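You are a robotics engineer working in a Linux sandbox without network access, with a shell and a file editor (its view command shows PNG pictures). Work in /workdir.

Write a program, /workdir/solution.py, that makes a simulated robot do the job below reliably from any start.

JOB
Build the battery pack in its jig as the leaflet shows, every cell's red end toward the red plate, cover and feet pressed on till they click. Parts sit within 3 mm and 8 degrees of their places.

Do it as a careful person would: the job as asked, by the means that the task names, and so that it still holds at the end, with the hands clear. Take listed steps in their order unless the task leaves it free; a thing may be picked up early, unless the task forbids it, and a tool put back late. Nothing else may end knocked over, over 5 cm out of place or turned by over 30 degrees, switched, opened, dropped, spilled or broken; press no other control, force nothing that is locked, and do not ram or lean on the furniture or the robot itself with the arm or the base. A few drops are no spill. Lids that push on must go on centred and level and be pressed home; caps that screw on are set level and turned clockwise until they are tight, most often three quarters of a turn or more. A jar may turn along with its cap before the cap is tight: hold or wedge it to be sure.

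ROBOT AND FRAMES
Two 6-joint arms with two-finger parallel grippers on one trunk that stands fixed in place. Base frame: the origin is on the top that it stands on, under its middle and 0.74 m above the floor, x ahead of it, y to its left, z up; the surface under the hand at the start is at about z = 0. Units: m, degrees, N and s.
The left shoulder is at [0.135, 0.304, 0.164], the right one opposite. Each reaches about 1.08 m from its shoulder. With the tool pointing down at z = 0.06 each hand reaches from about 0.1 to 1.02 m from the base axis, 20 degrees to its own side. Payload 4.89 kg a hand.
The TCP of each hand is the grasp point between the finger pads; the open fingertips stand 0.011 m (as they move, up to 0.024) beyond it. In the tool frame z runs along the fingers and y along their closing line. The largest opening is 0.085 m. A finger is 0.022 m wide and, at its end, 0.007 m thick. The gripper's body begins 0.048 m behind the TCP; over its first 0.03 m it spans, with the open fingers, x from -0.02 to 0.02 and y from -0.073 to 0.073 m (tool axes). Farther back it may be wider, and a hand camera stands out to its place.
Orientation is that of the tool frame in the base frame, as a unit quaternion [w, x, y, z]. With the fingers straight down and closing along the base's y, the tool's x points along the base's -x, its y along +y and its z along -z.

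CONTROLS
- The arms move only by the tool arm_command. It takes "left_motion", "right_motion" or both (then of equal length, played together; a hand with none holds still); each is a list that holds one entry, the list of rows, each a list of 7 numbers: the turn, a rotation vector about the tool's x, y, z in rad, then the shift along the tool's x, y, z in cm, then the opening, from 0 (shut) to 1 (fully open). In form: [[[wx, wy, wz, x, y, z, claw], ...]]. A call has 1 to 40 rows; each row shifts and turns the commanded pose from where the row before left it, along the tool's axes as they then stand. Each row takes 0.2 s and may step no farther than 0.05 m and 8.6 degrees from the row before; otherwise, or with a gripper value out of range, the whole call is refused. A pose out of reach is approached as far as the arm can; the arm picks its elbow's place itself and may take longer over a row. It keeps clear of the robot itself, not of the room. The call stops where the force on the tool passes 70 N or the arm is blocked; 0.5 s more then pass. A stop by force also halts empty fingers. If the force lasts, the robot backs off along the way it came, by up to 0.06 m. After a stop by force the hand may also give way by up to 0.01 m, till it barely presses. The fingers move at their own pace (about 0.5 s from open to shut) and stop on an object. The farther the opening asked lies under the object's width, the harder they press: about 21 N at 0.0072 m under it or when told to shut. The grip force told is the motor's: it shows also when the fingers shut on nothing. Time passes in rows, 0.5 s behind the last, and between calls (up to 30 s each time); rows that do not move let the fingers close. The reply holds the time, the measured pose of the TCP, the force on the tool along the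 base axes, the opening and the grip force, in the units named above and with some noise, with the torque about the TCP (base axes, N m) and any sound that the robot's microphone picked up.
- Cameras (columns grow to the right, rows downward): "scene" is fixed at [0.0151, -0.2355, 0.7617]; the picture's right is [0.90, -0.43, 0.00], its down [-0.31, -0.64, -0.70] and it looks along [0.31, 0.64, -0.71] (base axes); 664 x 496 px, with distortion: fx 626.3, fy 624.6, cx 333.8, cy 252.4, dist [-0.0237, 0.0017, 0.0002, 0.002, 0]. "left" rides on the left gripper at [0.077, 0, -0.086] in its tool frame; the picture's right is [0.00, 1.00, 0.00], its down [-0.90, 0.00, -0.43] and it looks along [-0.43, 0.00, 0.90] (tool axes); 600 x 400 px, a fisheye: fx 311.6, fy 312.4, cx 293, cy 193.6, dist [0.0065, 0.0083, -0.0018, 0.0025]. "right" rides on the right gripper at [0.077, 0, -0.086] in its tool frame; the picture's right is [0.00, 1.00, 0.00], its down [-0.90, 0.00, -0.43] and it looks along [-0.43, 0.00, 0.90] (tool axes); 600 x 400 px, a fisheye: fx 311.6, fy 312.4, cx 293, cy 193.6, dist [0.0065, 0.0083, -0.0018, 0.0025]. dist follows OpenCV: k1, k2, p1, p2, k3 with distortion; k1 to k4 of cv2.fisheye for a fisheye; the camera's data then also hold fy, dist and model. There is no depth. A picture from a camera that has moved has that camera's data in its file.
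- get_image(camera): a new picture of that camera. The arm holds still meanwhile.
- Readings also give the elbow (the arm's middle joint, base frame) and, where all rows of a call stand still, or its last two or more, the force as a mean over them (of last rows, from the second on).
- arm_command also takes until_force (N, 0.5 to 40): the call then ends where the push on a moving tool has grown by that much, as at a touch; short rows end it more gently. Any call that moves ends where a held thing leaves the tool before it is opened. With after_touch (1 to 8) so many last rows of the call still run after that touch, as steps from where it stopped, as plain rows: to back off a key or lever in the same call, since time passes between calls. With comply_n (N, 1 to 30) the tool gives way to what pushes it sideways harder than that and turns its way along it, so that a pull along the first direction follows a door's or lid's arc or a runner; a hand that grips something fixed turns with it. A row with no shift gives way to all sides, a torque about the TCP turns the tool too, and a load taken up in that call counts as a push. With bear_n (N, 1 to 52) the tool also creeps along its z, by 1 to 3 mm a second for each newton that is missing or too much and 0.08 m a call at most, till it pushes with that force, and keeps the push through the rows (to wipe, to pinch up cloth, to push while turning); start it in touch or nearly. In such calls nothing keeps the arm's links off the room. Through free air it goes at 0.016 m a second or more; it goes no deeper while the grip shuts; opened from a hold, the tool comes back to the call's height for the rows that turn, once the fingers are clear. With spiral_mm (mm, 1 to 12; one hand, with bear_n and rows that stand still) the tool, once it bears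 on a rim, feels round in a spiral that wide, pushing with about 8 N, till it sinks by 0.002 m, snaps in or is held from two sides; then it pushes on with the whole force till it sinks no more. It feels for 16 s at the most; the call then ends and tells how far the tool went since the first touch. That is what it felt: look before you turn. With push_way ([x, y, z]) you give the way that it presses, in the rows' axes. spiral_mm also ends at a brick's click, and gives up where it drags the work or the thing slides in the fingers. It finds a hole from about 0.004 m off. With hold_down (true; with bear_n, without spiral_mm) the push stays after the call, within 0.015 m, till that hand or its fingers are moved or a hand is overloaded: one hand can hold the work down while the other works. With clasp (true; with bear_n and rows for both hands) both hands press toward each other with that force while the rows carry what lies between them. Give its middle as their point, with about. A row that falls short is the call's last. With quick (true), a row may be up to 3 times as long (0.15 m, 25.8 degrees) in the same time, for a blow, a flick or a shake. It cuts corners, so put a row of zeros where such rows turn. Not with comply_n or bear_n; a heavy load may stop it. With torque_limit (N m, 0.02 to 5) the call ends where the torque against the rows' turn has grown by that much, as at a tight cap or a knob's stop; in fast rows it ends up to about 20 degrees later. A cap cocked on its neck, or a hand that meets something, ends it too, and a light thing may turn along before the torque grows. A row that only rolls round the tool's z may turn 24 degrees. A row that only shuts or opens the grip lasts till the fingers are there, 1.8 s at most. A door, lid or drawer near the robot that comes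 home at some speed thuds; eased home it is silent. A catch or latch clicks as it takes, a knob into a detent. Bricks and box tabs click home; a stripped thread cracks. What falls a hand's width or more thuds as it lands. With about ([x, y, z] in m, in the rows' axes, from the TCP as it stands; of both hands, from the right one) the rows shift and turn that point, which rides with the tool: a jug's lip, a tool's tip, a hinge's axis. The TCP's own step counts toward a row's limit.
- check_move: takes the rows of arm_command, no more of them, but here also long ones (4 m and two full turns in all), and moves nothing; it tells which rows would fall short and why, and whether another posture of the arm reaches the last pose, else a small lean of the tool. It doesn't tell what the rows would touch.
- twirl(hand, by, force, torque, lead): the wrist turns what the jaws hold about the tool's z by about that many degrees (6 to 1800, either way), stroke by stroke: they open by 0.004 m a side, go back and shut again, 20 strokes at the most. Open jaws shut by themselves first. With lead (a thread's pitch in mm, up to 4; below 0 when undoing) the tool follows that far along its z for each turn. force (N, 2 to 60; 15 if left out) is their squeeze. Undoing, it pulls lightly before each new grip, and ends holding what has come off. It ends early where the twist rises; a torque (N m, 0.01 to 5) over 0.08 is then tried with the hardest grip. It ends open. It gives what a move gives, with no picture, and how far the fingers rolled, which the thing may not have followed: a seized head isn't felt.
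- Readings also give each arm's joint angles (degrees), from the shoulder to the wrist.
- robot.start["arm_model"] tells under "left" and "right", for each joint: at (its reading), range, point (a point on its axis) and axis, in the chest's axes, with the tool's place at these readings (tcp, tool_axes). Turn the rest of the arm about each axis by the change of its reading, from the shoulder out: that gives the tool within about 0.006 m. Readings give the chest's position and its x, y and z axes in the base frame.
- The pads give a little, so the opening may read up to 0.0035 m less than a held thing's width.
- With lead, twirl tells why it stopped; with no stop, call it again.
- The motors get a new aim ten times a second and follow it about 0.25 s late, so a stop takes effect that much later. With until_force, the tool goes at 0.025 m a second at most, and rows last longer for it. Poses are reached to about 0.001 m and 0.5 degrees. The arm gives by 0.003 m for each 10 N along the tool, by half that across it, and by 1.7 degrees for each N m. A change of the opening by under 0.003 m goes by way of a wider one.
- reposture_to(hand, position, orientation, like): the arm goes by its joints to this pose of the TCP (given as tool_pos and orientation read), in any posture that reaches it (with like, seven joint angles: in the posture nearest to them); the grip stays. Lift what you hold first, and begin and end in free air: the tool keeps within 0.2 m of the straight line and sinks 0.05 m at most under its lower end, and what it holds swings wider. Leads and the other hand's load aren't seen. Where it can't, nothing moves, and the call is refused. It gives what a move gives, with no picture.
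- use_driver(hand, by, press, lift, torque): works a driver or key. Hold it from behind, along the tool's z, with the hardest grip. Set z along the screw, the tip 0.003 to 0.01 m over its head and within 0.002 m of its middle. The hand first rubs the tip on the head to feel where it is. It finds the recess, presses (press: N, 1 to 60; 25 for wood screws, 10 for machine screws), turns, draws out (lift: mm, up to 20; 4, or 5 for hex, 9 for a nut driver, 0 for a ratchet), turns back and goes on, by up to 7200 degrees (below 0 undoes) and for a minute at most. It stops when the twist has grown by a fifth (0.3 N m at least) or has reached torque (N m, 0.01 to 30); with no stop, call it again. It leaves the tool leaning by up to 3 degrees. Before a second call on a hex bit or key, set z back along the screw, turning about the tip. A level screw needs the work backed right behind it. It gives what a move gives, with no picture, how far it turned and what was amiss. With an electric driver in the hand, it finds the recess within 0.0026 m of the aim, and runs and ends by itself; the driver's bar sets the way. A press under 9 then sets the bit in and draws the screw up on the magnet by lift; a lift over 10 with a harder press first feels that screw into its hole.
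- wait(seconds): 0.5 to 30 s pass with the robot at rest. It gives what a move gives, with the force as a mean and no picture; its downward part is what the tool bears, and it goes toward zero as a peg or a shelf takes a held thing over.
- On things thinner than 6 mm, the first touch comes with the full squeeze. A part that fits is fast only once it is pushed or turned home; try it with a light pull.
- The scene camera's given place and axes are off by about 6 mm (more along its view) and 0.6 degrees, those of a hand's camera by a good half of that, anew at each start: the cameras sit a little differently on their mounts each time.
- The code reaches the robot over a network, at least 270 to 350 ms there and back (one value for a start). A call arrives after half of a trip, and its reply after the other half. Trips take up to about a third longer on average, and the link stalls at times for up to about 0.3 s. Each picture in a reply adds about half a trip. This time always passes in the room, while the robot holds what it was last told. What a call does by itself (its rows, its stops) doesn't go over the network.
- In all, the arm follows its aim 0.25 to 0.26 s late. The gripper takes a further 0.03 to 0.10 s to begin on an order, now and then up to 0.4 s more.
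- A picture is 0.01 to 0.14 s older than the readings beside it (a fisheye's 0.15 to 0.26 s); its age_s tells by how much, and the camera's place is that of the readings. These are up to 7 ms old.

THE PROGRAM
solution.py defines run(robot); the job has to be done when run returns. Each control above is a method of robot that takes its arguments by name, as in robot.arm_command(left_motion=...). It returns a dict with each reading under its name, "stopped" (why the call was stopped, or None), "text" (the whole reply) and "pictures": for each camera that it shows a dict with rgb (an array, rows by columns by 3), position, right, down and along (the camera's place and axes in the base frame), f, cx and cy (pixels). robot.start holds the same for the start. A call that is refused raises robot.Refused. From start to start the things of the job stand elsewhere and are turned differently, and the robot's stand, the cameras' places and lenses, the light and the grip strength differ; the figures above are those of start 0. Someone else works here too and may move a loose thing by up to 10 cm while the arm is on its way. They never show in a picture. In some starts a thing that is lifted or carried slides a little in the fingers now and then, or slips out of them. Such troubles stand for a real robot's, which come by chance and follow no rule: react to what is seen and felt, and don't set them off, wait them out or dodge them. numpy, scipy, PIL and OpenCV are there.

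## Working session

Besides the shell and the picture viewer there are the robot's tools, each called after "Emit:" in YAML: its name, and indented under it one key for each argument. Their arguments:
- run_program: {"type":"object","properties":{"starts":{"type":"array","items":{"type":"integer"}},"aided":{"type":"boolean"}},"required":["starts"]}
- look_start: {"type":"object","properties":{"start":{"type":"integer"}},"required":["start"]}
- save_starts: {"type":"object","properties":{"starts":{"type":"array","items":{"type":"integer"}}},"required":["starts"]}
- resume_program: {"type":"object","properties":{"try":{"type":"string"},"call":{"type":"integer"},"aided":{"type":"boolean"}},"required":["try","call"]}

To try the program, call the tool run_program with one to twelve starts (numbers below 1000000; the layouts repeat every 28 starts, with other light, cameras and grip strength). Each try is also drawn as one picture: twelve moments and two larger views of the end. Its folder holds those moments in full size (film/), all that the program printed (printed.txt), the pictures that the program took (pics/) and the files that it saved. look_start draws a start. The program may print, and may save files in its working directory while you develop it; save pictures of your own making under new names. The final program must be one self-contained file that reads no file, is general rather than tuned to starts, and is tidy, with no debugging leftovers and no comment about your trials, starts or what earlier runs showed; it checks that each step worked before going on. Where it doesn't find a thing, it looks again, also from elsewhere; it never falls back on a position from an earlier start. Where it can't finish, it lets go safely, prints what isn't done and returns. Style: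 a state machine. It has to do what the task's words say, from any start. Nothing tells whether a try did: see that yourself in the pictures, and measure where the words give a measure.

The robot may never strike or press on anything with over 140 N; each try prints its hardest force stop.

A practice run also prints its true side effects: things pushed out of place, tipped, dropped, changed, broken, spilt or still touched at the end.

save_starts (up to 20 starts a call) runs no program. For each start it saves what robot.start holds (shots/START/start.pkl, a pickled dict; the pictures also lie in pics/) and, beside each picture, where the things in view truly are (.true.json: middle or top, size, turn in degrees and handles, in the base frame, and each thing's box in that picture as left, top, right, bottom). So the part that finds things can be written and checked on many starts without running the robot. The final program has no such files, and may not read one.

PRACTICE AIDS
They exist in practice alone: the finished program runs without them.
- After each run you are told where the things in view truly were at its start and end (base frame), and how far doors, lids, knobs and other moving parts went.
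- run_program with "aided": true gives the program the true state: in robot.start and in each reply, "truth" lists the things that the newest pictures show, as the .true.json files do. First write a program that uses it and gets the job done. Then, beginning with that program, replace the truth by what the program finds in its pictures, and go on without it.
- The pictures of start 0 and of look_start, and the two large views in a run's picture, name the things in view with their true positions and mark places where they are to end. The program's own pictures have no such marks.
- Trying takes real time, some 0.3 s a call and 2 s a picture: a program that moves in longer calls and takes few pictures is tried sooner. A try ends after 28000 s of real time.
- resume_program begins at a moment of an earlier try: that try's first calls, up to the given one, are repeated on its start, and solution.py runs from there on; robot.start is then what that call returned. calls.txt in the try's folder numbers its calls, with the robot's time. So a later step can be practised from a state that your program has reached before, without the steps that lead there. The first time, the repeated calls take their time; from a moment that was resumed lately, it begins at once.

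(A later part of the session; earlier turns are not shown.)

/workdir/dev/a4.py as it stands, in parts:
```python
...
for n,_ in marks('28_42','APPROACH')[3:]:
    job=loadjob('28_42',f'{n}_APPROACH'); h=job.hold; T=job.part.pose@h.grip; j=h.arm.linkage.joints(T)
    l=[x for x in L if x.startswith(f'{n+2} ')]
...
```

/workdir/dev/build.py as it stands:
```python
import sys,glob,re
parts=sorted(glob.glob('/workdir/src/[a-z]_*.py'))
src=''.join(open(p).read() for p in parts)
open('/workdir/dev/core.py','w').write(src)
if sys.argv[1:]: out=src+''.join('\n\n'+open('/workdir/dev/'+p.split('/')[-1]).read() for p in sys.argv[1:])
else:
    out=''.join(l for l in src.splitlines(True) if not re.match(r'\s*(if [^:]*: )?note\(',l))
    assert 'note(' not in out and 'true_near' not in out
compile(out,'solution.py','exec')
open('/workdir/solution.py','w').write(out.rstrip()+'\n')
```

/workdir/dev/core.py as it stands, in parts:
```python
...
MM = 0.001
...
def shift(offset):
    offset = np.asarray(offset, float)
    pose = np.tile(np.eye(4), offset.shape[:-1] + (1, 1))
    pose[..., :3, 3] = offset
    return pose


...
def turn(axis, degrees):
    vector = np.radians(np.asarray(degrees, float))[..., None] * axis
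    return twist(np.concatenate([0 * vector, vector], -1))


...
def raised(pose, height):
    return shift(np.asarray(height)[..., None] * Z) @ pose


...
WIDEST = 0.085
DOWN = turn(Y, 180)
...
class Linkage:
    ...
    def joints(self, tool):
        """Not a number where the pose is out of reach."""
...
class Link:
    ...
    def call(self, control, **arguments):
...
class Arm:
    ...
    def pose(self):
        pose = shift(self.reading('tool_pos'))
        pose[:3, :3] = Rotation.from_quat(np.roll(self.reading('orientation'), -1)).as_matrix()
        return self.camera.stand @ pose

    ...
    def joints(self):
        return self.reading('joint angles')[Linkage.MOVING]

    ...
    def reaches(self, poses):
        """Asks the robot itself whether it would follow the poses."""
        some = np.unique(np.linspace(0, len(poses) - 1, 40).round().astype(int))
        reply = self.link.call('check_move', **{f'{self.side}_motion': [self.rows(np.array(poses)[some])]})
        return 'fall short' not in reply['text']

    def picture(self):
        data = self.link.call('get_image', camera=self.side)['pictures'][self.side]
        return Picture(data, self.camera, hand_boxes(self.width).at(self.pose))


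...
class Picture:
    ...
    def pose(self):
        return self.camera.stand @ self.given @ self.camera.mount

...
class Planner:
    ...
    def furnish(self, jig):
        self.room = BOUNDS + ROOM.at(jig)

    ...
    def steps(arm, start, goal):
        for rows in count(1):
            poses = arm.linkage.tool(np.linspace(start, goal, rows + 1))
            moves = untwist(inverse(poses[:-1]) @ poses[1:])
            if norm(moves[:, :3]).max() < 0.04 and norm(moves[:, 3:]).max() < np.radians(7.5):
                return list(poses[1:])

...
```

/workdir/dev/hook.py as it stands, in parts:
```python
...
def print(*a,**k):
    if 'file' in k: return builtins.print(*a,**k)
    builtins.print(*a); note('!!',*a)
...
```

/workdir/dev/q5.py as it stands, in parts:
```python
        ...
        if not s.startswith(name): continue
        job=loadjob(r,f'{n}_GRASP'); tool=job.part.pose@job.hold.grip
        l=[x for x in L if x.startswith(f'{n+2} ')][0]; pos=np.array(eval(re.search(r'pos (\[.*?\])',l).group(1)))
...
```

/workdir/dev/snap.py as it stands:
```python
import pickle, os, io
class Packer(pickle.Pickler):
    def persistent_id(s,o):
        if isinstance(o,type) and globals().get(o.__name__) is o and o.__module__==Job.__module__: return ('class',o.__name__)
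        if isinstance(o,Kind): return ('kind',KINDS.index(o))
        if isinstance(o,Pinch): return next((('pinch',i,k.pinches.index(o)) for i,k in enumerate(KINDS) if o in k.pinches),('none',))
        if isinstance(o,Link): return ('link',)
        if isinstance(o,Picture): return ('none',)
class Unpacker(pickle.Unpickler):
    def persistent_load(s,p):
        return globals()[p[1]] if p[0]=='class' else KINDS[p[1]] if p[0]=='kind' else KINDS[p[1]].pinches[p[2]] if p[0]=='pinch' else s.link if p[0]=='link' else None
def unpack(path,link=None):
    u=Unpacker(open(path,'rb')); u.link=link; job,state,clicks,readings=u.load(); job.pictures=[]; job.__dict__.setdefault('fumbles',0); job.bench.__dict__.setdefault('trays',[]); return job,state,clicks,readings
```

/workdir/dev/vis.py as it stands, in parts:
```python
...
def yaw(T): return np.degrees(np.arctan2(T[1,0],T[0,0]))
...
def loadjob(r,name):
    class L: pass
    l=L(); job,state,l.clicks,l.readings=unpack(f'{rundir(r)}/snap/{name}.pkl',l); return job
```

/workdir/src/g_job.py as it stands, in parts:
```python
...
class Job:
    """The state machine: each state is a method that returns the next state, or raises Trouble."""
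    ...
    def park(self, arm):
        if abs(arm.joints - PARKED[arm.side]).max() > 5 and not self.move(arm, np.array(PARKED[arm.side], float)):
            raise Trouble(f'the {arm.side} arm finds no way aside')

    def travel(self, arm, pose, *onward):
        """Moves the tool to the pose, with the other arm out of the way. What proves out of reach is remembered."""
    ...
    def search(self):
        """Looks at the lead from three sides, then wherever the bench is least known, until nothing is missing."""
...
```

```bash
cd /workdir; grep -n "^==" runs/042_start182/log.txt | sed -n 25,110p | cut -c1-100; sed -n '/== 29[0-9] DISLODGE/,$p' runs/042_start182/log.txt | head -5; grep -n "DISLODGE" runs/042_start182/log.txt
```

```text
168:== 143 CARRY yellow plate cpu 34
171:== 145 INSERT yellow plate cpu 34
180:== 153 SQUARE yellow plate cpu 34
188:== 160 PRESS yellow plate cpu 34
194:== 165 CHECK yellow plate cpu 34
197:== 167 PLAN blue plate cpu 34
198:== 167 APPROACH blue plate cpu 35
204:== 172 PLAN blue plate cpu 35
205:== 172 APPROACH blue plate cpu 35
211:== 177 PLAN blue plate cpu 36
212:== 177 APPROACH blue plate cpu 36
220:== 184 PLAN blue plate cpu 36
221:== 184 APPROACH blue plate cpu 36
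227:== 189 PLAN blue plate cpu 37
228:== 189 APPROACH blue plate cpu 37
234:== 194 PLAN blue plate cpu 37
235:== 194 APPROACH blue plate cpu 37
241:== 199 PLAN blue plate cpu 38
242:== 199 APPROACH blue plate cpu 38
248:== 204 PLAN blue plate cpu 38
249:== 204 APPROACH blue plate cpu 39
255:== 209 PLAN blue plate cpu 39
256:== 209 APPROACH blue plate cpu 42
262:== 214 PLAN blue plate cpu 42
263:== 214 APPROACH blue plate cpu 46
269:== 219 PLAN blue plate cpu 46
270:== 219 APPROACH blue plate cpu 49
276:== 224 PLAN blue plate cpu 50
277:== 224 APPROACH blue plate cpu 53
283:== 229 PLAN blue plate cpu 53
284:== 229 APPROACH blue plate cpu 57
290:== 234 PLAN blue plate cpu 57
291:== 234 APPROACH blue plate cpu 60
297:== 239 PLAN blue plate cpu 60
298:== 239 APPROACH blue plate cpu 64
304:== 244 PLAN blue plate cpu 64
305:== 244 APPROACH blue plate cpu 67
311:== 249 PLAN blue plate cpu 68
312:== 249 APPROACH blue plate cpu 70
318:== 254 PLAN blue plate cpu 71
319:== 254 APPROACH blue plate cpu 74
325:== 259 PLAN blue plate cpu 74
326:== 259 APPROACH blue plate cpu 77
332:== 264 PLAN blue plate cpu 78
333:== 264 APPROACH blue plate cpu 80
339:== 269 PLAN blue plate cpu 80
340:== 269 APPROACH blue plate cpu 83
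346:== 274 PLAN blue plate cpu 83
347:== 274 APPROACH blue plate cpu 86
353:== 279 PLAN blue plate cpu 86
354:== 279 APPROACH blue plate cpu 89
360:== 284 PLAN blue plate cpu 89
361:== 284 APPROACH blue plate cpu 91
367:== 289 PLAN blue plate cpu 91
368:== 289 DISLODGE blue plate cpu 93
402:== 322 RECOVER blue plate cpu 99
403:== 322 SEARCH blue plate cpu 99
413:== 331 PLAN blue plate cpu 107
414:== 331 APPROACH blue plate cpu 110
422:== 338 GRASP blue plate cpu 110
429:== 344 CARRY blue plate cpu 110
432:== 346 SET_DOWN blue plate cpu 110
437:== 350 SEARCH blue plate cpu 110
447:== 359 PLAN blue plate cpu 126
448:== 359 APPROACH blue plate cpu 127
454:== 364 PLAN blue plate cpu 127
455:== 364 APPROACH blue plate cpu 128
461:== 369 PLAN blue plate cpu 128
462:== 369 APPROACH blue plate cpu 128
468:== 374 GRASP blue plate cpu 128
473:== 378 CARRY blue plate cpu 128
476:== 380 INSERT blue plate cpu 129
483:== 386 SQUARE blue plate cpu 129
494:== 396 PRESS blue plate cpu 129
500:== 401 CHECK blue plate cpu 129
503:== 403 PLAN board cpu 129
504:== 403 APPROACH board cpu 130
510:== 408 GRASP board cpu 130
515:== 412 CARRY board cpu 130
518:== 414 INSERT board cpu 130
525:== 420 PRESS board cpu 130
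531:== 425 CHECK board cpu 130
534:== 427 PLAN fuse cpu 130
535:== 427 APPROACH fuse cpu 131
541:== 432 GRASP fuse cpu 131
548:== 438 CARRY fuse cpu 131
368:== 289 DISLODGE blue plate cpu 93
```

```bash
cd /workdir/dev; cat fake.py; cat vis.py | head -40; cat > r1.py <<'E'
import re,glob,sys
from vis import *
rows=[]
for d in sorted(glob.glob('/workdir/runs/04[12]_*')):
    L=open(d+'/log.txt').read().split('\n')
    for i,l in enumerate(L):
        m=re.match(r'== (\d+) APPROACH',l)
        if not m: continue
        seg=[]
        for k in L[i+1:]:
            if k.startswith('=='): break
            seg.append(k)
        bad=[k for k in seg if 'fall short' in k]
        if not bad: continue
        n=int(m.group(1))
        job=loadjob(d.split('/')[-1],f'{n}_APPROACH')
        job=job[0] if isinstance(job,tuple) else job
        h,p=job.hold,job.part
        pick=p.pose@h.grip
        short=[float(x) for k in bad for x in re.findall(r'short by ([0-9.]+) m',k)]
        pic=any('get_image' in k for k in seg)
        print(d[-12:],n,h.arm.side[0],p.kind.name,p.kind.pinches.index(h.pinch),'pick',(pick[:3,3]*1000).round(),'z',pick[:3,2].round(2),'x',pick[:3,0].round(2),'open',round(h.pinch.opening,3),'short',short,pic)
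E
python3 r1.py
```

```text
from vis import *
class FakeRobot:
    Refused=ValueError
    def __init__(s,n): s.start=pickle.load(open(f'/workdir/shots/{n}/start.pkl','rb'))
def truth(n):
    T={}
    for f in glob.glob(f'/workdir/shots/{n}/pics/*.true.json'):
        for t in json.load(open(f))['things']: T[(t['name'],tuple(t['centre']))]=t
    return list(T.values())
def part_of(t):
    n=t['name']; y=t['yaw']
    if 'contact plate' in n: k=PLATES[n.split()[0]]
    elif 'thermal fuse' in n: k=FUSE; y+=90
    elif 'protection' in n: k=BOARD; y+=90
    elif 'lithium cell' in n: k=CELL; y+=90
    elif n=='pack cover': k=COVER; y+=90
    elif n=='pack foot': k=FOOT
    else: return None
    return Part(k,shift([*t['centre'][:2],k.stands*MM+k.half[2]])@turn(Z,y))
def world(n):
    return shift([0.2396,0.42 if n%28 in(12,15,16,20,22) else 0.22,0]),[p for p in map(part_of,truth(n)) if p]
def describe(t):
    pk=t.part.pose@t.grip; pl=t.target@t.grip
    return f"{t.arm.side[0]}{'E' if t.pinch.cost else ''}{np.degrees(np.arccos(-pk[2,2].clip(-1,1))):.0f}/{np.degrees(np.arccos(-pl[2,2].clip(-1,1))):.0f}d{t.drop*1000:.0f}c{t.cost:.0f}"
import sys,pickle,glob,json,time; sys.path.insert(0,'/workdir/dev')
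from core import *
import core
exec(open('/workdir/dev/snap.py').read())
core.note=print; core.true_near=lambda *a:''
def save(name, rgb): cv2.imwrite(f'/workdir/view/{name}.png', np.ascontiguousarray(rgb[..., ::-1]))
def show(pic,k=1): return cv2.resize((255*np.clip(pic.rgb/pic.camera.grey*0.55,0,1)**0.75).astype(np.uint8),None,fx=k,fy=k,interpolation=cv2.INTER_CUBIC)
def draw(im,pic,kind,pose,k=1,col=(255,0,255)):
    for p in kind.figure(pose,pic.eye):
        for u in pic.pixels(p.outline(pose,pic.eye)[0]): cv2.circle(im,tuple(np.int32((u+0.5)*k)),1 if k>2 else 0,col,-1)
def crop(pic,kind,poses,size=300,txt=''):
    c=pic.pixels(poses[0][:3,3]); r=max(kind.half.max()*1.25,0.016)/pic.pixel_size(poses[0][:3,3]); k=size/2/r
    M=np.array([[k,0,size/2-k*c[0]],[0,k,size/2-k*c[1]]]); im=cv2.warpAffine(show(pic),M,(size,size),flags=cv2.INTER_CUBIC)
    for pose,col in zip(poses,[(255,0,255),(0,255,0),(255,255,0)]):
        for p in kind.figure(pose,pic.eye):
            for u in pic.pixels(p.outline(pose,pic.eye)[0]): cv2.circle(im,tuple(np.int32(np.rint(M@[*u,1]))),1,col,-1)
    cv2.putText(im,txt,(2,14),0,0.45,(255,255,0)); return im
def tile(ims,n=6,name='a'):
    ims=list(ims); ims+=[ims[0]*0]*(-len(ims)%n); save(name,np.vstack([np.hstack(ims[i:i+n]) for i in range(0,len(ims),n)]))
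def yaw(T): return np.degrees(np.arctan2(T[1,0],T[0,0]))
def pose_of(st,h):
    T=shift(st[h+'_tool_pos']); T[:3,:3]=Rotation.from_quat(np.roll(st[h+'_orientation'],-1)).as_matrix(); return T
np.set_printoptions(suppress=True, linewidth=200)
def rundir(r):
    a,_,b=str(r).partition('_'); return glob.glob(f'/workdir/runs/{int(a):03d}_start{b or "*"}')[0]
def loadpic(r,n,mount=None):
    d=pickle.load(open(f'{rundir(r)}/pk/{n}.pkl','rb')); d['data']['rgb']=cv2.imdecode(d['data']['rgb'],1)
    c=Camera(d['data']); c.grey=d['grey']; c.stand=d.get('stand',np.eye(4)); c.mount=d['mount'] if mount is None else mount
    p=Picture(d['data'],c,hand_boxes(d['width']).at(d['pose'])); p.tool=d['pose']; p.truth=d['truth']; p.side=d['side']; p.n=n; p.width=d['width']; return p
def picnums(r): return sorted(int(f.split('/')[-1][:-4]) for f in glob.glob(rundir(r)+'/pk/*.pkl'))
def zoom(p,pt,r=0.028,size=300,txt=''):
    c=p.pixels(np.array(pt)); k=size/2/(r/p.pixel_size(np.array(pt)))
    M=np.array([[k,0,size/2-k*c[0]],[0,k,size/2-k*c[1]]]); im=cv2.warpAffine(show(p),M,(size,size),flags=cv2.INTER_CUBIC); cv2.putText(im,txt,(2,14),0,0.45,(255,255,0)); return im
def marks(r,state):
    return [(int(l.split()[1]),' '.join(l.split()[3:])) for l in open(rundir(r)+'/log.txt') if l.startswith('==') and l.split()[2]==state]

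def loadjob(r,name):
    class L: pass
    l=L(); job,state,l.clicks,l.readings=unpack(f'{rundir(r)}/snap/{name}.pkl',l); return jobTraceback (most recent call last):
  File "/workdir/dev/r1.py", line 16, in <module>
    job=loadjob(d.split('/')[-1],f'{n}_APPROACH')
  File "/workdir/dev/vis.py", line 39, in loadjob
    l=L(); job,state,l.clicks,l.readings=unpack(f'{rundir(r)}/snap/{name}.pkl',l); return job
                                                   ~~~~~~^^^
  File "/workdir/dev/vis.py", line 25, in rundir
    a,_,b=str(r).partition('_'); return glob.glob(f'/workdir/runs/{int(a):03d}_start{b or "*"}')[0]
                                        ~~~~~~~~~~~~~~~~~~~~~~~~~~~~~~~~~~~~~~~~~~~~~~~~~~~~~~~~^^^
IndexError: list index out of range
```

```bash
cd /workdir/dev; sed -i "s/loadjob(d.split('\/')\[-1\],/loadjob(d.split('\/')[-1].replace('start',''),/" r1.py; python3 r1.py
```

```text
041_start155 130 l blue plate 1 pick [149. 673.  34.] z [ 0.64  0.08 -0.77] x [-0.76 -0.1  -0.64] open 0.047 short [0.009, 0.015, 0.004, 0.011] False
042_start182 125 l yellow plate 0 pick [274. 436.  38.] z [-0.07 -0.16 -0.98] x [-0.38 -0.91  0.17] open 0.017 short [0.02, 0.022, 0.021, 0.021] False
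042_start182 167 l blue plate 1 pick [173. 474.  35.] z [-0.53  0.22 -0.82] x [ 0.76 -0.31 -0.57] open 0.047 short [0.033, 0.033, 0.033, 0.033] False
042_start182 172 l blue plate 1 pick [173. 474.  35.] z [-0.53  0.22 -0.82] x [-0.76  0.31  0.57] open 0.047 short [0.034, 0.034, 0.033, 0.033] False
042_start182 177 r blue plate 1 pick [173. 474.  35.] z [-0.53  0.22 -0.82] x [-0.76  0.31  0.57] open 0.047 short [0.038, 0.04, 0.039, 0.04] False
042_start182 184 r blue plate 1 pick [173. 474.  35.] z [-0.53  0.22 -0.82] x [ 0.76 -0.31 -0.57] open 0.047 short [0.039, 0.038, 0.04, 0.039] False
042_start182 189 r blue plate 1 pick [174. 474.  34.] z [-0.59  0.25 -0.77] x [-0.71  0.29  0.64] open 0.047 short [0.035, 0.034, 0.033, 0.033] False
042_start182 194 r blue plate 1 pick [174. 474.  34.] z [-0.59  0.25 -0.77] x [ 0.71 -0.29 -0.64] open 0.047 short [0.034, 0.034, 0.033, 0.034] False
042_start182 199 l blue plate 1 pick [174. 474.  34.] z [-0.59  0.25 -0.77] x [-0.71  0.29  0.64] open 0.047 short [0.029, 0.029, 0.028, 0.029] False
042_start182 204 l blue plate 1 pick [174. 474.  34.] z [-0.59  0.25 -0.77] x [ 0.71 -0.29 -0.64] open 0.047 short [0.028, 0.028, 0.03, 0.028] False
042_start182 209 r blue plate 2 pick [179. 472.  31.] z [-0.59  0.25 -0.77] x [-0.71  0.29  0.64] open 0.045 short [0.026, 0.027, 0.026, 0.026] False
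042_start182 214 r blue plate 2 pick [178. 472.  33.] z [-0.53  0.22 -0.82] x [ 0.76 -0.31 -0.57] open 0.045 short [0.03, 0.03, 0.029, 0.032] False
042_start182 219 l blue plate 2 pick [178. 472.  33.] z [-0.53  0.22 -0.82] x [-0.76  0.31  0.57] open 0.045 short [0.023, 0.022, 0.022, 0.024] False
042_start182 224 l blue plate 2 pick [178. 472.  33.] z [-0.53  0.22 -0.82] x [ 0.76 -0.31 -0.57] open 0.045 short [0.024, 0.024, 0.025, 0.025] False
042_start182 229 r blue plate 2 pick [181. 471.  28.] z [-0.71  0.29 -0.64] x [-0.59  0.25  0.77] open 0.045 short [0.021, 0.021, 0.021, 0.02] False
042_start182 234 r blue plate 2 pick [179. 472.  31.] z [-0.59  0.25 -0.77] x [ 0.71 -0.29 -0.64] open 0.045 short [0.025, 0.027, 0.025, 0.026] False
042_start182 239 l blue plate 2 pick [181. 471.  28.] z [-0.71  0.29 -0.64] x [-0.59  0.25  0.77] open 0.045 short [0.015, 0.016, 0.016, 0.016] False
042_start182 244 r blue plate 2 pick [176. 473.  34.] z [-0.46  0.19 -0.87] x [-0.8   0.33  0.5 ] open 0.045 short [0.036, 0.035, 0.035, 0.035] False
042_start182 249 l blue plate 2 pick [179. 472.  31.] z [-0.59  0.25 -0.77] x [ 0.71 -0.29 -0.64] open 0.045 short [0.021, 0.021, 0.02, 0.021] False
042_start182 254 r blue plate 2 pick [176. 473.  34.] z [-0.46  0.19 -0.87] x [ 0.8  -0.33 -0.5 ] open 0.045 short [0.036, 0.036, 0.035, 0.036] False
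042_start182 259 l blue plate 2 pick [179. 472.  31.] z [-0.59  0.25 -0.77] x [-0.71  0.29  0.64] open 0.045 short [0.022, 0.022, 0.022, 0.02] False
042_start182 264 r blue plate 2 pick [178. 472.  33.] z [-0.53  0.22 -0.82] x [-0.76  0.31  0.57] open 0.045 short [0.03, 0.03, 0.03, 0.032] False
042_start182 269 l blue plate 2 pick [180. 472.  30.] z [-0.65  0.27 -0.71] x [-0.65  0.27  0.71] open 0.045 short [0.019, 0.019, 0.018, 0.019] False
042_start182 274 l blue plate 2 pick [180. 472.  30.] z [-0.65  0.27 -0.71] x [ 0.65 -0.27 -0.71] open 0.045 short [0.017, 0.017, 0.017, 0.019] False
042_start182 279 r blue plate 2 pick [180. 472.  30.] z [-0.65  0.27 -0.71] x [-0.65  0.27  0.71] open 0.045 short [0.024, 0.024, 0.024, 0.022] False
042_start182 284 r blue plate 2 pick [180. 472.  30.] z [-0.65  0.27 -0.71] x [ 0.65 -0.27 -0.71] open 0.045 short [0.024, 0.023, 0.022, 0.022] False
042_start182 359 r blue plate 0 pick [179. 375.  32.] z [ 0.    0.57 -0.82] x [0.   0.82 0.57] open 0.017 short [0.02, 0.02, 0.021, 0.021] False
042_start182 364 r blue plate 0 pick [179. 375.  32.] z [ 0.    0.57 -0.82] x [-0.   -0.82 -0.57] open 0.017 short [0.021, 0.02, 0.02, 0.02] False
042_start183 141 l blue plate 1 pick [148. 672.  34.] z [ 0.64  0.08 -0.77] x [-0.76 -0.1  -0.64] open 0.047 short [0.005, 0.014, 0.02] False
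042_start183 145 l blue plate 1 pick [175. 675.  35.] z [-0.57 -0.07 -0.82] x [ 0.81  0.1  -0.57] open 0.047 short [0.036, 0.034, 0.036, 0.036] False
042_start187 157 r blue plate 1 pick [176. 436.  35.] z [-0.57  0.02 -0.82] x [-0.82  0.03  0.57] open 0.047 short [0.012, 0.016, 0.015, 0.011] False
042_start187 164 r blue plate 1 pick [176. 436.  35.] z [-0.57  0.02 -0.82] x [ 0.82 -0.03 -0.57] open 0.047 short [0.012, 0.016, 0.013, 0.012] False
042_start187 169 l blue plate 1 pick [175. 436.  36.] z [-0.5   0.02 -0.87] x [ 0.87 -0.03 -0.5 ] open 0.047 short [0.016, 0.014, 0.014, 0.013] False
042_start187 174 r blue plate 1 pick [175. 436.  36.] z [-0.5   0.02 -0.87] x [ 0.87 -0.03 -0.5 ] open 0.047 short [0.016, 0.018, 0.017, 0.015] False
042_start187 179 r blue plate 1 pick [178. 436.  34.] z [-0.64  0.02 -0.77] x [-0.77  0.03  0.64] open 0.047 short [0.011, 0.009, 0.012, 0.009] False
042_start187 184 r blue plate 1 pick [178. 436.  34.] z [-0.64  0.02 -0.77] x [ 0.77 -0.03 -0.64] open 0.047 short [0.01, 0.012, 0.011, 0.009] False
042_start187 189 r blue plate 1 pick [175. 436.  36.] z [-0.5   0.02 -0.87] x [-0.87  0.03  0.5 ] open 0.047 short [0.016, 0.018, 0.017, 0.018] False
042_start187 194 l blue plate 2 pick [180. 436.  34.] z [-0.5   0.02 -0.87] x [ 0.87 -0.03 -0.5 ] open 0.045 short [0.033, 0.03, 0.034, 0.031] False
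042_start188 185 l board 0 pick [405. 422.  37.] z [-0.03 -0.26 -0.97] x [ 0.1   0.96 -0.26] open 0.016 short [0.003, 0.035, 0.027, 0.027] False
042_start194 130 l blue plate 0 pick [267. 477.  38.] z [-0.03 -0.08 -1.  ] x [-0.37 -0.92  0.09] open 0.017 short [0.014, 0.015, 0.015, 0.013] False
042_start194 135 l blue plate 1 pick [270. 479.  37.] z [-0.08  0.03 -1.  ] x [ 0.92 -0.37 -0.09] open 0.047 short [0.005, 0.004, 0.006, 0.005] False
042_start194 140 l blue plate 1 pick [270. 479.  37.] z [-0.08  0.03 -1.  ] x [-0.92  0.37  0.09] open 0.047 short [0.005, 0.005, 0.005, 0.005] False
```

```bash
cd /workdir/dev; cat > r2.py <<'E'
import re,glob,sys
from vis import *
for d in sorted(glob.glob('/workdir/runs/04[12]_*')+glob.glob('/workdir/runs/03[14]_*')):
    L=open(d+'/log.txt').read().split('\n')
    for i,l in enumerate(L):
        m=re.match(r'== (\d+) GRASP',l)
        if not m: continue
        n=int(m.group(1))
        try: job=loadjob(d.split('/')[-1].replace('start',''),f'{n}_GRASP')
        except Exception as e: continue
        h,p=job.hold,job.part
        pick=p.pose@h.grip
        if pick[0,3]<0.2: print(d[-12:],n,h.arm.side[0],p.kind.name,'part',(p.pose[:3,3]*1000).round(),round(yaw(p.pose)),h.pinch and p.kind.pinches.index(h.pinch),'pick',(pick[:3,3]*1000).round(),'z',pick[:3,2].round(2),'x',pick[:3,0].round(2),'open',h.pinch and round(h.pinch.opening,3))
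E
python3 r2.py; sed -n 368,432p ../runs/042_start182/log.txt | cut -c1-230; grep -n "short" ../runs/042_start183/log.txt ../runs/041_start155/log.txt ../runs/042_start188/log.txt | cut -c1-260
```

```text
/031_start14 314 r blue plate part [162. 478.  13.] -23 2 pick [182. 470.  27.] z [-0.76  0.32 -0.57] x [-0.53  0.22  0.82] open 0.045
/031_start14 341 r blue plate part [176. 395.   9.] -180 1 pick [189. 395.  31.] z [-0.57 -0.   -0.82] x [ 0.82  0.   -0.57] open 0.047
/031_start14 362 l blue plate part [174. 396.   9.] 180 1 pick [185. 396.  32.] z [-0.5   0.   -0.87] x [ 0.87 -0.   -0.5 ] open 0.047
/034_start65 307 r fuse part [156. 196.   9.] 90 0 pick [156. 196.  33.] z [ 0. -0. -1.] x [-1. -0. -0.] open 0.016
041_start148 129 l blue plate part [173. 394.  13.] -154 0 pick [181. 377.  36.] z [-0.25  0.52 -0.82] x [-0.36  0.74  0.57] open 0.017
041_start155 139 l blue plate part [164. 674.  13.] 8 1 pick [176. 676.  35.] z [-0.57 -0.08 -0.82] x [ 0.81  0.11 -0.57] open 0.047
041_start155 170 l blue plate part [183. 608.   9.] 0 0 pick [183. 609.  34.] z [ 0.   -0.26 -0.97] x [ 0.   -0.97  0.26] open 0.017
041_start162 134 l blue plate part [183. 671.  13.] 5 1 pick [197. 673.  34.] z [-0.64 -0.05 -0.77] x [ 0.76  0.06 -0.64] open 0.047
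042_start176 143 r blue plate part [172. 394.  13.] -155 0 pick [178. 382.  38.] z [-0.15  0.31 -0.94] x [-0.4   0.85  0.34] open 0.017
042_start176 176 r blue plate part [173. 393.  13.] -154 0 pick [179. 381.  38.] z [-0.15  0.31 -0.94] x [ 0.41 -0.84 -0.34] open 0.017
042_start182 338 r blue plate part [163. 477.  13.] -23 2 pick [183. 469.  27.] z [-0.76  0.32 -0.57] x [-0.53  0.22  0.82] open 0.045
042_start182 374 r blue plate part [179. 394.   9.] -180 1 pick [192. 394.  31.] z [-0.57 -0.   -0.82] x [ 0.82  0.   -0.57] open 0.047
042_start183 157 l blue plate part [161. 674.  13.] 7 1 pick [176. 675.  34.] z [-0.64 -0.08 -0.77] x [ 0.76  0.09 -0.64] open 0.047
042_start187 204 r blue plate part [163. 436.  13.] -1 2 pick [181. 436.  33.] z [-0.57  0.01 -0.82] x [-0.82  0.02  0.57] open 0.045
042_start190 136 l blue plate part [183. 671.  13.] 5 1 pick [198. 673.  34.] z [-0.64 -0.05 -0.77] x [ 0.76  0.07 -0.64] open 0.047
042_start192 152 r blue plate part [183. 426.  13.] -160 0 pick [190. 407.  37.] z [-0.2   0.54 -0.82] x [-0.28  0.77  0.57] open 0.017
== 289 DISLODGE blue plate cpu 93
290 arm_command {'right_motion': 3} t 443.1 pos [0.3911, -0.2574, 0.3077] F [1.1, 0.3, 0.2] w 0.0486 0.1 None []
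291 check_move {'right_motion': 30} right hand would fall short: row 29, 30 (row 29: the arm would meet the robot's body; short by 0.029 m and 4.0 degrees; no clear posture reaches the last pose from here)
292 check_move {'right_motion': 32} right hand would fall short: row 31, 32 (row 31: the arm would meet the robot's body; short by 0.029 m and 0.0 degrees; no clear posture reaches the last pose from here)
293 check_move {'right_motion': 36} right hand would fall short: row 35, 36 (row 35: the arm would meet the robot's body; short by 0.027 m and 0.0 degrees; no clear posture reaches the last pose from here)
294 check_move {'right_motion': 28} right hand would fall short: row 27 (row 27: the arm would meet the robot's body; short by 0.033 m and 6.0 degrees; no clear posture reaches the last pose from here)
295 check_move {'right_motion': 30} right hand would fall short: row 29, 30 (row 29: the arm would meet the robot's body; short by 0.03 m and 2.0 degrees; no clear posture reaches the last pose from here)
296 check_move {'right_motion': 32} right hand would fall short: row 31, 32 (row 31: the arm would meet the robot's body; short by 0.029 m and 0.0 degrees; no clear posture reaches the last pose from here)
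297 check_move {'right_motion': 36} right hand would fall short: row 35, 36 (row 35: the arm would meet the robot's body; short by 0.027 m and 0.0 degrees; no clear posture reaches the last pose from here)
298 check_move {'right_motion': 28} right hand would fall short: row 27 (row 27: the arm would meet the robot's body; short by 0.03 m and 2.0 degrees; no clear posture reaches the last pose from here)
299 check_move {'right_motion': 30} right hand would fall short: row 29, 30 (row 29: the arm would meet the robot's body; short by 0.034 m and 4.0 degrees; no clear posture reaches the last pose from here)
300 check_move {'right_motion': 32} right hand would fall short: row 31, 32 (row 31: the arm would meet the robot's body; short by 0.029 m and 0.0 degrees; no clear posture reaches the last pose from here)
301 check_move {'right_motion': 36} right hand would fall short: row 35, 36 (row 35: the arm would meet the robot's body; short by 0.026 m and 0.0 degrees; no clear posture reaches the last pose from here)
302 check_move {'right_motion': 37} right hand would fall short: row 36, 37 (row 36: the arm would meet the robot's body; short by 0.029 m and 0.0 degrees; no clear posture reaches the last pose from here)
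303 check_move {'right_motion': 30} right hand would fall short: row 29, 30 (row 29: the arm would meet the robot's body; short by 0.034 m and 2.0 degrees; no clear posture reaches the last pose from here)
304 check_move {'right_motion': 32} right hand would fall short: row 31, 32 (row 31: the arm would meet the robot's body; short by 0.029 m and 0.0 degrees; no clear posture reaches the last pose from here)
305 check_move {'right_motion': 36} right hand would fall short: row 35, 36 (row 35: the arm would meet the robot's body; short by 0.026 m and 0.0 degrees; no clear posture reaches the last pose from here)
306 check_move {'right_motion': 37} right hand would fall short: row 36, 37 (row 36: the arm would meet the robot's body; short by 0.029 m and 0.0 degrees; no clear posture reaches the last pose from here)
307 check_move {'left_motion': 29} left hand would fall short: row 28, 29 (row 28: the arm would meet the robot's body; short by 0.022 m and 6.0 degrees; no clear posture reaches the last pose from here)
308 check_move {'left_motion': 32} left hand would fall short: row 30, 31, 32 (row 30: the arm would meet the robot's body; short by 0.01 m and 4.0 degrees; no clear posture reaches the last pose from here)
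309 check_move {'left_motion': 31} left hand would fall short: row 29, 30, 31 (row 29: the arm would meet the robot's body; short by 0.013 m and 6.0 degrees; no clear posture reaches the last pose from here)
310 check_move {'left_motion': 34} left hand would fall short: row 32, 33, 34 (row 32: the arm would meet the robot's body; short by 0.009 m and 4.0 degrees; no clear posture reaches the last pose from here)
311 check_move {'left_motion': 22} left hand would fall short: row 21, 22 (row 21: the arm would meet the robot's body; short by 0.028 m and 4.0 degrees; no clear posture reaches the last pose from here)
312 check_move {'left_motion': 25} left hand would fall short: row 24 (row 24: the arm would meet the robot's body; short by 0.023 m and 2.0 degrees; no clear posture reaches the last pose from here)
313 check_move {'left_motion': 24} left hand would fall short: row 23, 24 (row 23: the arm would meet the robot's body; short by 0.028 m and 2.0 degrees; no clear posture reaches the last pose from here)
314 check_move {'left_motion': 25} left hand would fall short: row 24 (row 24: the arm would meet the robot's body; short by 0.023 m and 3.0 degrees; no clear posture reaches the last pose from here)
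315 check_move {'left_motion': 23} left hand would fall short: row 22, 23 (row 22: the arm would meet the robot's body; short by 0.022 m and 4.0 degrees; no clear posture reaches the last pose from here)
316 check_move {'left_motion': 25} left hand would fall short: row 24, 25 (row 24: the arm would meet the robot's body; short by 0.029 m and 0.0 degrees; no clear posture reaches the last pose from here)
317 check_move {'left_motion': 25} left hand would fall short: row 24, 25 (row 24: the arm would meet the robot's body; short by 0.024 m and 7.0 degrees; no clear posture reaches the last pose from here)
318 check_move {'left_motion': 26} left hand would fall short: row 25, 26 (row 25: the arm would meet the robot's body; short by 0.021 m and 3.0 degrees; no clear posture reaches the last pose from here)
319 check_move {'left_motion': 21} left hand would fall short: row 20, 21 (row 20: the arm would meet the robot's body; short by 0.022 m and 2.0 degrees; no clear posture reaches the last pose from here)
320 check_move {'left_motion': 23} left hand would fall short: row 22, 23 (row 22: the arm would meet the robot's body; short by 0.028 m and 0.0 degrees; no clear posture reaches the last pose from here)
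321 check_move {'left_motion': 21} left hand would fall short: row 20, 21 (row 20: the arm would meet the robot's body; short by 0.023 m and 2.0 degrees; no clear posture reaches the last pose from here)
322 check_move {'left_motion': 24} left hand would fall short: row 23, 24 (row 23: the arm would meet the robot's body; short by 0.021 m and 2.0 degrees; no clear posture reaches the last pose from here)
== 322 RECOVER blue plate cpu 99
== 322 SEARCH blue plate cpu 99
323 check_move {'left_motion': 18} every row is in reach
324 arm_command {'left_motion': 20} t 465.0 pos [0.2132, 0.4483, 0.1003] F [0.0, -0.2, -0.3] w 0.0849 0.1 None []
325 get_image {'camera': 'left'} 
326 check_move {'left_motion': 21} every row is in reach
327 arm_command {'left_motion': 23} t 471.4 pos [0.1948, 0.45, 0.1099] F [0.0, -0.1, -0.3] w 0.0849 0.1 None []
328 get_image {'camera': 'left'} 
329 check_move {'left_motion': 21} every row is in reach
330 arm_command {'left_motion': 23} t 477.8 pos [0.2134, 0.4492, 0.1005] F [-0.6, 0.7, -0.2] w 0.0849 0.0 None []
331 get_image {'camera': 'left'} 
== 331 PLAN blue plate cpu 107
== 331 APPROACH blue plate cpu 110
332 arm_command {'right_motion': 3} t 490.9 pos [0.3911, -0.2575, 0.3076] F [0.6, 1.7, 0.2] w 0.045 0.0 None []
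333 check_move {'left_motion': 18} every row is in reach
334 arm_command {'left_motion': 20} t 496.1 pos [0.1788, 0.1973, 0.6541] F [-0.4, 1.3, 0.2] w 0.0849 0.1 None []
335 check_move {'right_motion': 29} every row is in reach
336 arm_command {'right_motion': 29} t 503.1 pos [0.2104, 0.455, 0.0486] F [0.2, -0.1, -0.9] w 0.045 0.1 None []
337 check_move {'right_motion': 7} every row is in reach
338 get_image {'camera': 'right'} 
== 338 GRASP blue plate cpu 110
339 arm_command {'right_motion': 4} t 505.6 pos [0.1932, 0.4633, 0.0344] F [0.3, 0.4, -0.1] w 0.045 0.1 None []
340 arm_command {'right_motion': 3, 'until_force': 6} t 507.1 pos [0.1823, 0.468, 0.0259] F [0.1, 0.4, -0.1] w 0.045 0.1 None []
341 arm_command {'right_motion': 2} t 508.3 pos [0.1823, 0.468, 0.0261] F [0.3, -0.6, -0.1] w 0.045 0.0 None []
342 arm_command {'right_motion': 2} t 509.5 pos [0.183, 0.4689, 0.0269] F [0.6, 0.1, -0.6] w 0.045 0.0 None []
343 arm_command {'right_motion': 3} t 511.1 pos [0.183, 0.4689, 0.0266] F [-0.8, -0.8, -0.1] w 0.0398 30.6 None []
344 arm_command {'right_motion': 7} t 513.4 pos [0.237, 0.4459, 0.068] F [0.6, 0.0, -0.1] w 0.0398 30.4 None []
== 344 CARRY blue plate cpu 110
345 check_move {'right_motion': 7} every row is in reach
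346 arm_command {'right_motion': 8} t 516.1 pos [0.2003, 0.3937, 0.0669] F [0.1, 0.6, -0.1] w 0.0398 31.3 None []
== 346 SET_DOWN blue plate cpu 110
../runs/042_start183/log.txt:169:143 check_move {'left_motion': 36} left hand would fall short: row 33, 34, 36 (row 33: the arm would meet the robot's body; short by 0.005 m and 2.0 degrees; no clear posture reaches the last pose from here; it does with the to
../runs/042_start183/log.txt:170:144 check_move {'left_motion': 40} left hand would fall short: row 37, 38, 40 (row 37: the arm would meet the robot's body; short by 0.014 m and 4.0 degrees; no clear posture reaches the last pose from here; it does with the to
../runs/042_start183/log.txt:171:145 check_move {'left_motion': 40} left hand would fall short: row 40 (row 40: the arm would meet the robot's body; short by 0.02 m and 0.0 degrees; no clear posture reaches the last pose from here; it does with the tool turned
../runs/042_start183/log.txt:177:149 check_move {'left_motion': 40} left hand would fall short: row 40 (row 40: the arm would meet the robot's body; short by 0.036 m and 0.0 degrees; another posture of the arm reaches the last pose)
../runs/042_start183/log.txt:178:150 check_move {'left_motion': 40} left hand would fall short: row 40 (row 40: the arm would meet the robot's body; short by 0.034 m and 0.0 degrees; another posture of the arm reaches the last pose)
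../runs/042_start183/log.txt:179:151 check_move {'left_motion': 40} left hand would fall short: row 40 (row 40: the arm would meet the robot's body; short by 0.036 m and 0.0 degrees; another posture of the arm reaches the last pose)
../runs/042_start183/log.txt:180:152 check_move {'left_motion': 40} left hand would fall short: row 40 (row 40: the arm would meet the robot's body; short by 0.036 m and 0.0 degrees; another posture of the arm reaches the last pose)
../runs/041_start155/log.txt:158:132 check_move {'left_motion': 36} left hand would fall short: row 33, 34, 35, 36 (row 33: the arm would meet the robot's body; short by 0.009 m and 4.0 degrees; no clear posture reaches the last pose from here; it does with th
../runs/041_start155/log.txt:159:133 check_move {'left_motion': 40} left hand would fall short: row 37, 38, 40 (row 37: the arm would meet the robot's body; short by 0.015 m and 4.0 degrees; no clear posture reaches the last pose from here; it does with the to
../runs/041_start155/log.txt:160:134 check_move {'left_motion': 40} left hand would fall short: row 37, 38, 39, 40 (row 37: the arm would meet the robot's body; short by 0.004 m and 3.0 degrees; no clear posture reaches the last pose from here; it does with th
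../runs/041_start155/log.txt:161:135 check_move {'left_motion': 40} left hand would fall short: row 40 (row 40: the arm would meet the robot's body; short by 0.011 m and 0.0 degrees; no clear posture reaches the last pose from here; it does with the tool turne
../runs/041_start155/log.txt:177:147 check_move {'left_motion': 40} left hand would fall short: row 40 (row 40: the arm would meet the robot's body; short by 0.038 m and 1.0 degrees; another posture of the arm reaches the last pose)
../runs/041_start155/log.txt:178:148 check_move {'left_motion': 40} left hand would fall short: row 40 (row 40: the arm would meet the robot's body; short by 0.036 m and 1.0 degrees; another posture of the arm reaches the last pose)
../runs/041_start155/log.txt:179:149 check_move {'left_motion': 40} left hand would fall short: row 40 (row 40: the arm would meet the robot's body; short by 0.037 m and 1.0 degrees; another posture of the arm reaches the last pose)
../runs/041_start155/log.txt:180:150 check_move {'left_motion': 40} left hand would fall short: row 40 (row 40: the arm would meet the robot's body; short by 0.037 m and 2.0 degrees; another posture of the arm reaches the last pose)
../runs/041_start155/log.txt:243:198 check_move {'left_motion': 6} left hand would fall short: row 6 (row 6: the arm would meet the robot's body; short by 0.034 m and 0.0 degrees; another posture of the arm reaches the last pose)
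../runs/041_start155/log.txt:244:199 check_move {'left_motion': 8} left hand would fall short: row 8 (row 8: the arm would meet the robot's body; short by 0.036 m and 0.0 degrees; another posture of the arm reaches the last pose)
../runs/041_start155/log.txt:245:200 check_move {'left_motion': 12} left hand would fall short: row 12 (row 12: the arm would meet the robot's body; short by 0.032 m and 0.0 degrees; another posture of the arm reaches the last pose)
../runs/041_start155/log.txt:246:201 check_move {'left_motion': 14} left hand would fall short: row 14 (row 14: the arm would meet the robot's body; short by 0.031 m and 0.0 degrees; another posture of the arm reaches the last pose)
../runs/042_start188/log.txt:223:189 check_move {'left_motion': 6} left hand would fall short: row 6 (row 6: the arm would meet the robot's body; short by 0.003 m and 0.0 degrees; no clear posture reaches the last pose from here; it does with the tool turned b
../runs/042_start188/log.txt:224:190 check_move {'left_motion': 8} left hand would fall short: row 8 (row 8: the arm would meet the robot's body; short by 0.035 m and 0.0 degrees; no clear posture reaches the last pose from here; it does with the tool turned b
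../runs/042_start188/log.txt:225:191 check_move {'left_motion': 7} left hand would fall short: row 7 (row 7: the arm would meet the robot's body; short by 0.027 m and 0.0 degrees; no clear posture reaches the last pose from here; it does with the tool turned b
../runs/042_start188/log.txt:226:192 check_move {'left_motion': 7} left hand would fall short: row 7 (row 7: the arm would meet the robot's body; short by 0.027 m and 0.0 degrees; no clear posture reaches the last pose from here; it does with the tool turned b
../runs/042_start188/log.txt:243:205 check_move {'left_motion': 6} left hand would fall short: row 6 (row 6: the arm would meet the robot's body; short by 0.03 m and 0.0 degrees; another posture of the arm reaches the last pose)
../runs/042_start188/log.txt:244:206 check_move {'left_motion': 8} left hand would fall short: row 8 (row 8: the arm would meet the robot's body; short by 0.035 m and 0.0 degrees; another posture of the arm reaches the last pose)
../runs/042_start188/log.txt:245:207 check_move {'left_motion': 12} left hand would fall short: row 12 (row 12: the arm would meet the robot's body; short by 0.029 m and 0.0 degrees; another posture of the arm reaches the last pose)
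```

```bash
cd /workdir; cp -r src dev/src_v4; cat > dev/probe.py <<'E'
import re
def note(*a): pass
def run(robot):
    job=Job(robot); L,R=job.arms
    job.planner.furnish(shift([0.24,0.22,0]))
    def probe(arm,tool,opening):
        arm.opening=opening
        top=raised(tool,0.13)
        j=arm.linkage.joints(top)
        if np.isnan(j).any(): return ' nan'
        poses=job.planner.steps(arm,arm.linkage.joints(arm.aim),j)
        poses=[poses[i] for i in np.unique(np.linspace(0,len(poses)-1,12).round().astype(int))]
        poses+= [raised(tool,h) for h in np.arange(0.125,-0.001,-0.005)]
        t=job.link.call('check_move',**{f'{arm.side}_motion':[arm.rows(np.array(poses))]})['text']
        if 'fall short' not in t: return '   .'
        rows=[int(x) for x in re.findall(r'\d+',re.search(r'short: row ([0-9, ]+)',t).group(1))]
        n=len(poses); k=n
        while k in rows: k-=1
        if k==n: return '  ~.'
        why=re.search(r'\(row \d+: ([a-z\' ]+)',t).group(1)
        return '%3d%s'%((n-k)*5,'b' if 'body' in why else 'o')
    def grid(arm,rot,opening,xs,ys):
        print(arm.side,(rot[:3,2]).round(2),rot[:3,0].round(2),opening,'x:',xs)
        for y in ys: print(y,*[probe(arm,shift([x*MM,y*MM,0.01])@rot,opening) for x in xs])
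    job.park(R); job.park(L)
    xs=list(range(100,241,20))
    grid(L,turn(Z,90)@DOWN,0,xs,range(440,581,20))
    L.opening=WIDEST
    job.travel(R,shift([0.35,0.25,0.15])@turn(Y,35)@DOWN)
    grid(R,turn(Y,35)@DOWN,0,xs,range(400,561,20))
    print(robot.start['arm_model']['left']); print([k for k in robot.start])
E
python3 dev/build.py probe.py
```

```text
(no output)
```

Emit:
run_program:
  starts: [14]
  aided: true

```text
start 14: the program ran to its end; ended at 38 s after 68 calls; force stops 0; side effects: none; picture: runs/043_start14/film.png
truly, at the start (base frame, m): black contact plate middle [0.235, 0.448, 0.013], turned -23.0 degrees; blue contact plate middle [0.161, 0.479, 0.013], turned -23.0 degrees; yellow contact plate middle [0.272, 0.432, 0.013], turned -23.0 degrees; red contact plate middle [0.198, 0.463, 0.013], turned -23.0 degrees; green protection board middle [0.394, 0.172, 0.016], turned -88.0 degrees; white thermal fuse middle [0.309, 0.417, 0.013], turned -113.0 degrees; teal lithium cell middle [0.331, 0.267, 0.013], turned 2.0 degrees; teal lithium cell middle [0.333, 0.228, 0.013], turned 2.0 degrees; teal lithium cell middle [0.335, 0.189, 0.013], turned -178.0 degrees; teal lithium cell middle [0.336, 0.15, 0.013], turned 2.0 degrees; teal lithium cell middle [0.338, 0.111, 0.013], turned -178.0 degrees; teal lithium cell middle [0.339, 0.072, 0.013], turned 2.0 degrees; pack cover middle [0.466, 0.208, 0.009], turned -87.0 degrees; pack foot middle [0.363, 0.525, 0.006], turned -58.0 degrees; pack foot middle [0.341, 0.32, 0.006], turned -123.0 degrees; slim netbook battery middle [0.467, -0.055, 0.006], turned -90.0 degrees
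truly, at the end (base frame, m): black contact plate middle [0.235, 0.448, 0.013], turned -23.0 degrees; blue contact plate middle [0.161, 0.479, 0.013], turned -23.0 degrees; yellow contact plate middle [0.272, 0.432, 0.013], turned -23.0 degrees; red contact plate middle [0.198, 0.463, 0.013], turned -23.0 degrees; green protection board middle [0.394, 0.172, 0.016], turned -88.0 degrees; white thermal fuse middle [0.309, 0.417, 0.013], turned -113.0 degrees; teal lithium cell middle [0.331, 0.267, 0.013], turned 2.0 degrees; teal lithium cell middle [0.333, 0.228, 0.013], turned 2.0 degrees; teal lithium cell middle [0.335, 0.189, 0.013], turned -178.0 degrees; teal lithium cell middle [0.336, 0.15, 0.013], turned 2.0 degrees; teal lithium cell middle [0.338, 0.111, 0.013], turned -178.0 degrees; teal lithium cell middle [0.339, 0.072, 0.013], turned 2.0 degrees; pack cover middle [0.466, 0.208, 0.009], turned -87.0 degrees; pack foot middle [0.363, 0.525, 0.006], turned -58.0 degrees; pack foot middle [0.341, 0.32, 0.006], turned -123.0 degrees; cell rest middle [0.35, 0.17, 0.005], turned -88.0 degrees
left [ 0.  0. -1.] [-0. -1. -0.] 0 x: [100, 120, 140, 160, 180, 200, 220, 240]
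440  nan  nan  nan  nan  nan 145b 135b 135b
460  nan  nan  nan  nan  nan 145b 135b 135b
480  nan  nan  nan  nan 150b 145b 135b 135b
500  nan  nan  nan  nan 150b 145b 140b 135b
520  nan  nan  nan 155b 145b 145b 135b 115b
540  nan 160b 155b 150b 145b 135b 130b  95b
560 145b 140b 135b 135b 135b 130b 110b  45b
580 140b 135b 135b 135b 130b 110b  70b  25b
right [-0.57  0.   -0.82] [-0.82  0.    0.57] 0 x: [100, 120, 140, 160, 180, 200, 220, 240]
400  80o  80o  80o  75b    .    .    .    .
420  80o  85o  90o  70b    .    .    .  nan
440  90o  85o  70o  70b  nan  nan  nan  nan
460  65o  nan  nan  nan  nan  nan  nan  nan
480  nan  nan  nan  nan  nan  nan  nan  nan
500  nan  nan  nan  nan  nan  nan  nan  nan
520  nan  nan  nan  nan  nan  nan  nan  nan
540  nan  nan  nan  nan  nan  nan  nan  nan
560  nan  nan  nan  nan  nan  nan  nan  nan
{'at': [-20.62, -41.11, 0.0, 121.32, 80.21, 90.0, -20.62], 'range': [[-170.0, 170.0], [-95.0, 112.0], [0.0, 0.0], [2.0, 164.0], [-66.0, 273.0], [-170.0, 170.0], [-175.0, 175.0]], 'point': [[0.06, 0.42, 0.0], [0.1086, 0.2908, 0.0], [0.1086, 0.2908, 0.0], [-0.1991, 0.315, 0.3203], [0.1625, 0.4511, 0.3869], [0.2072, 0.3322, 0.3869], [0.3008, 0.3674, 0.2869]], 'axis': [[0.0, 0.0, -1.0], [-0.3522, 0.9359, 0.0], [0.0, 0.0, 0.0], [-0.3522, 0.9359, 0.0], [0.3522, -0.9359, 0.0], [0.9359, 0.3522, -0.0001], [0.0001, 0.0, 1.0]], 'slides': [False, False, False, False, False, False, False], 'tcp': [0.3008, 0.3674, 0.1449], 'tool_axes': [[-1.0, -0.0001, 0.0001], [-0.0001, 1.0, 0.0], [-0.0001, 0.0, -1.0]]}
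['stopped', 'text', 'time', 'left_tool_pos', 'left_orientation', 'left_contact_force', 'left_torque', 'left_gripper_width', 'left_gripper_force', 'left_joint angles', 'left_elbow', 'right_tool_pos', 'right_orientation', 'right_contact_force', 'right_torque', 'right_gripper_width', 'right_gripper_force', 'right_joint angles', 'right_elbow', 'chest position', 'chest axes', 'truth', 'pictures', 'arm_model']
```

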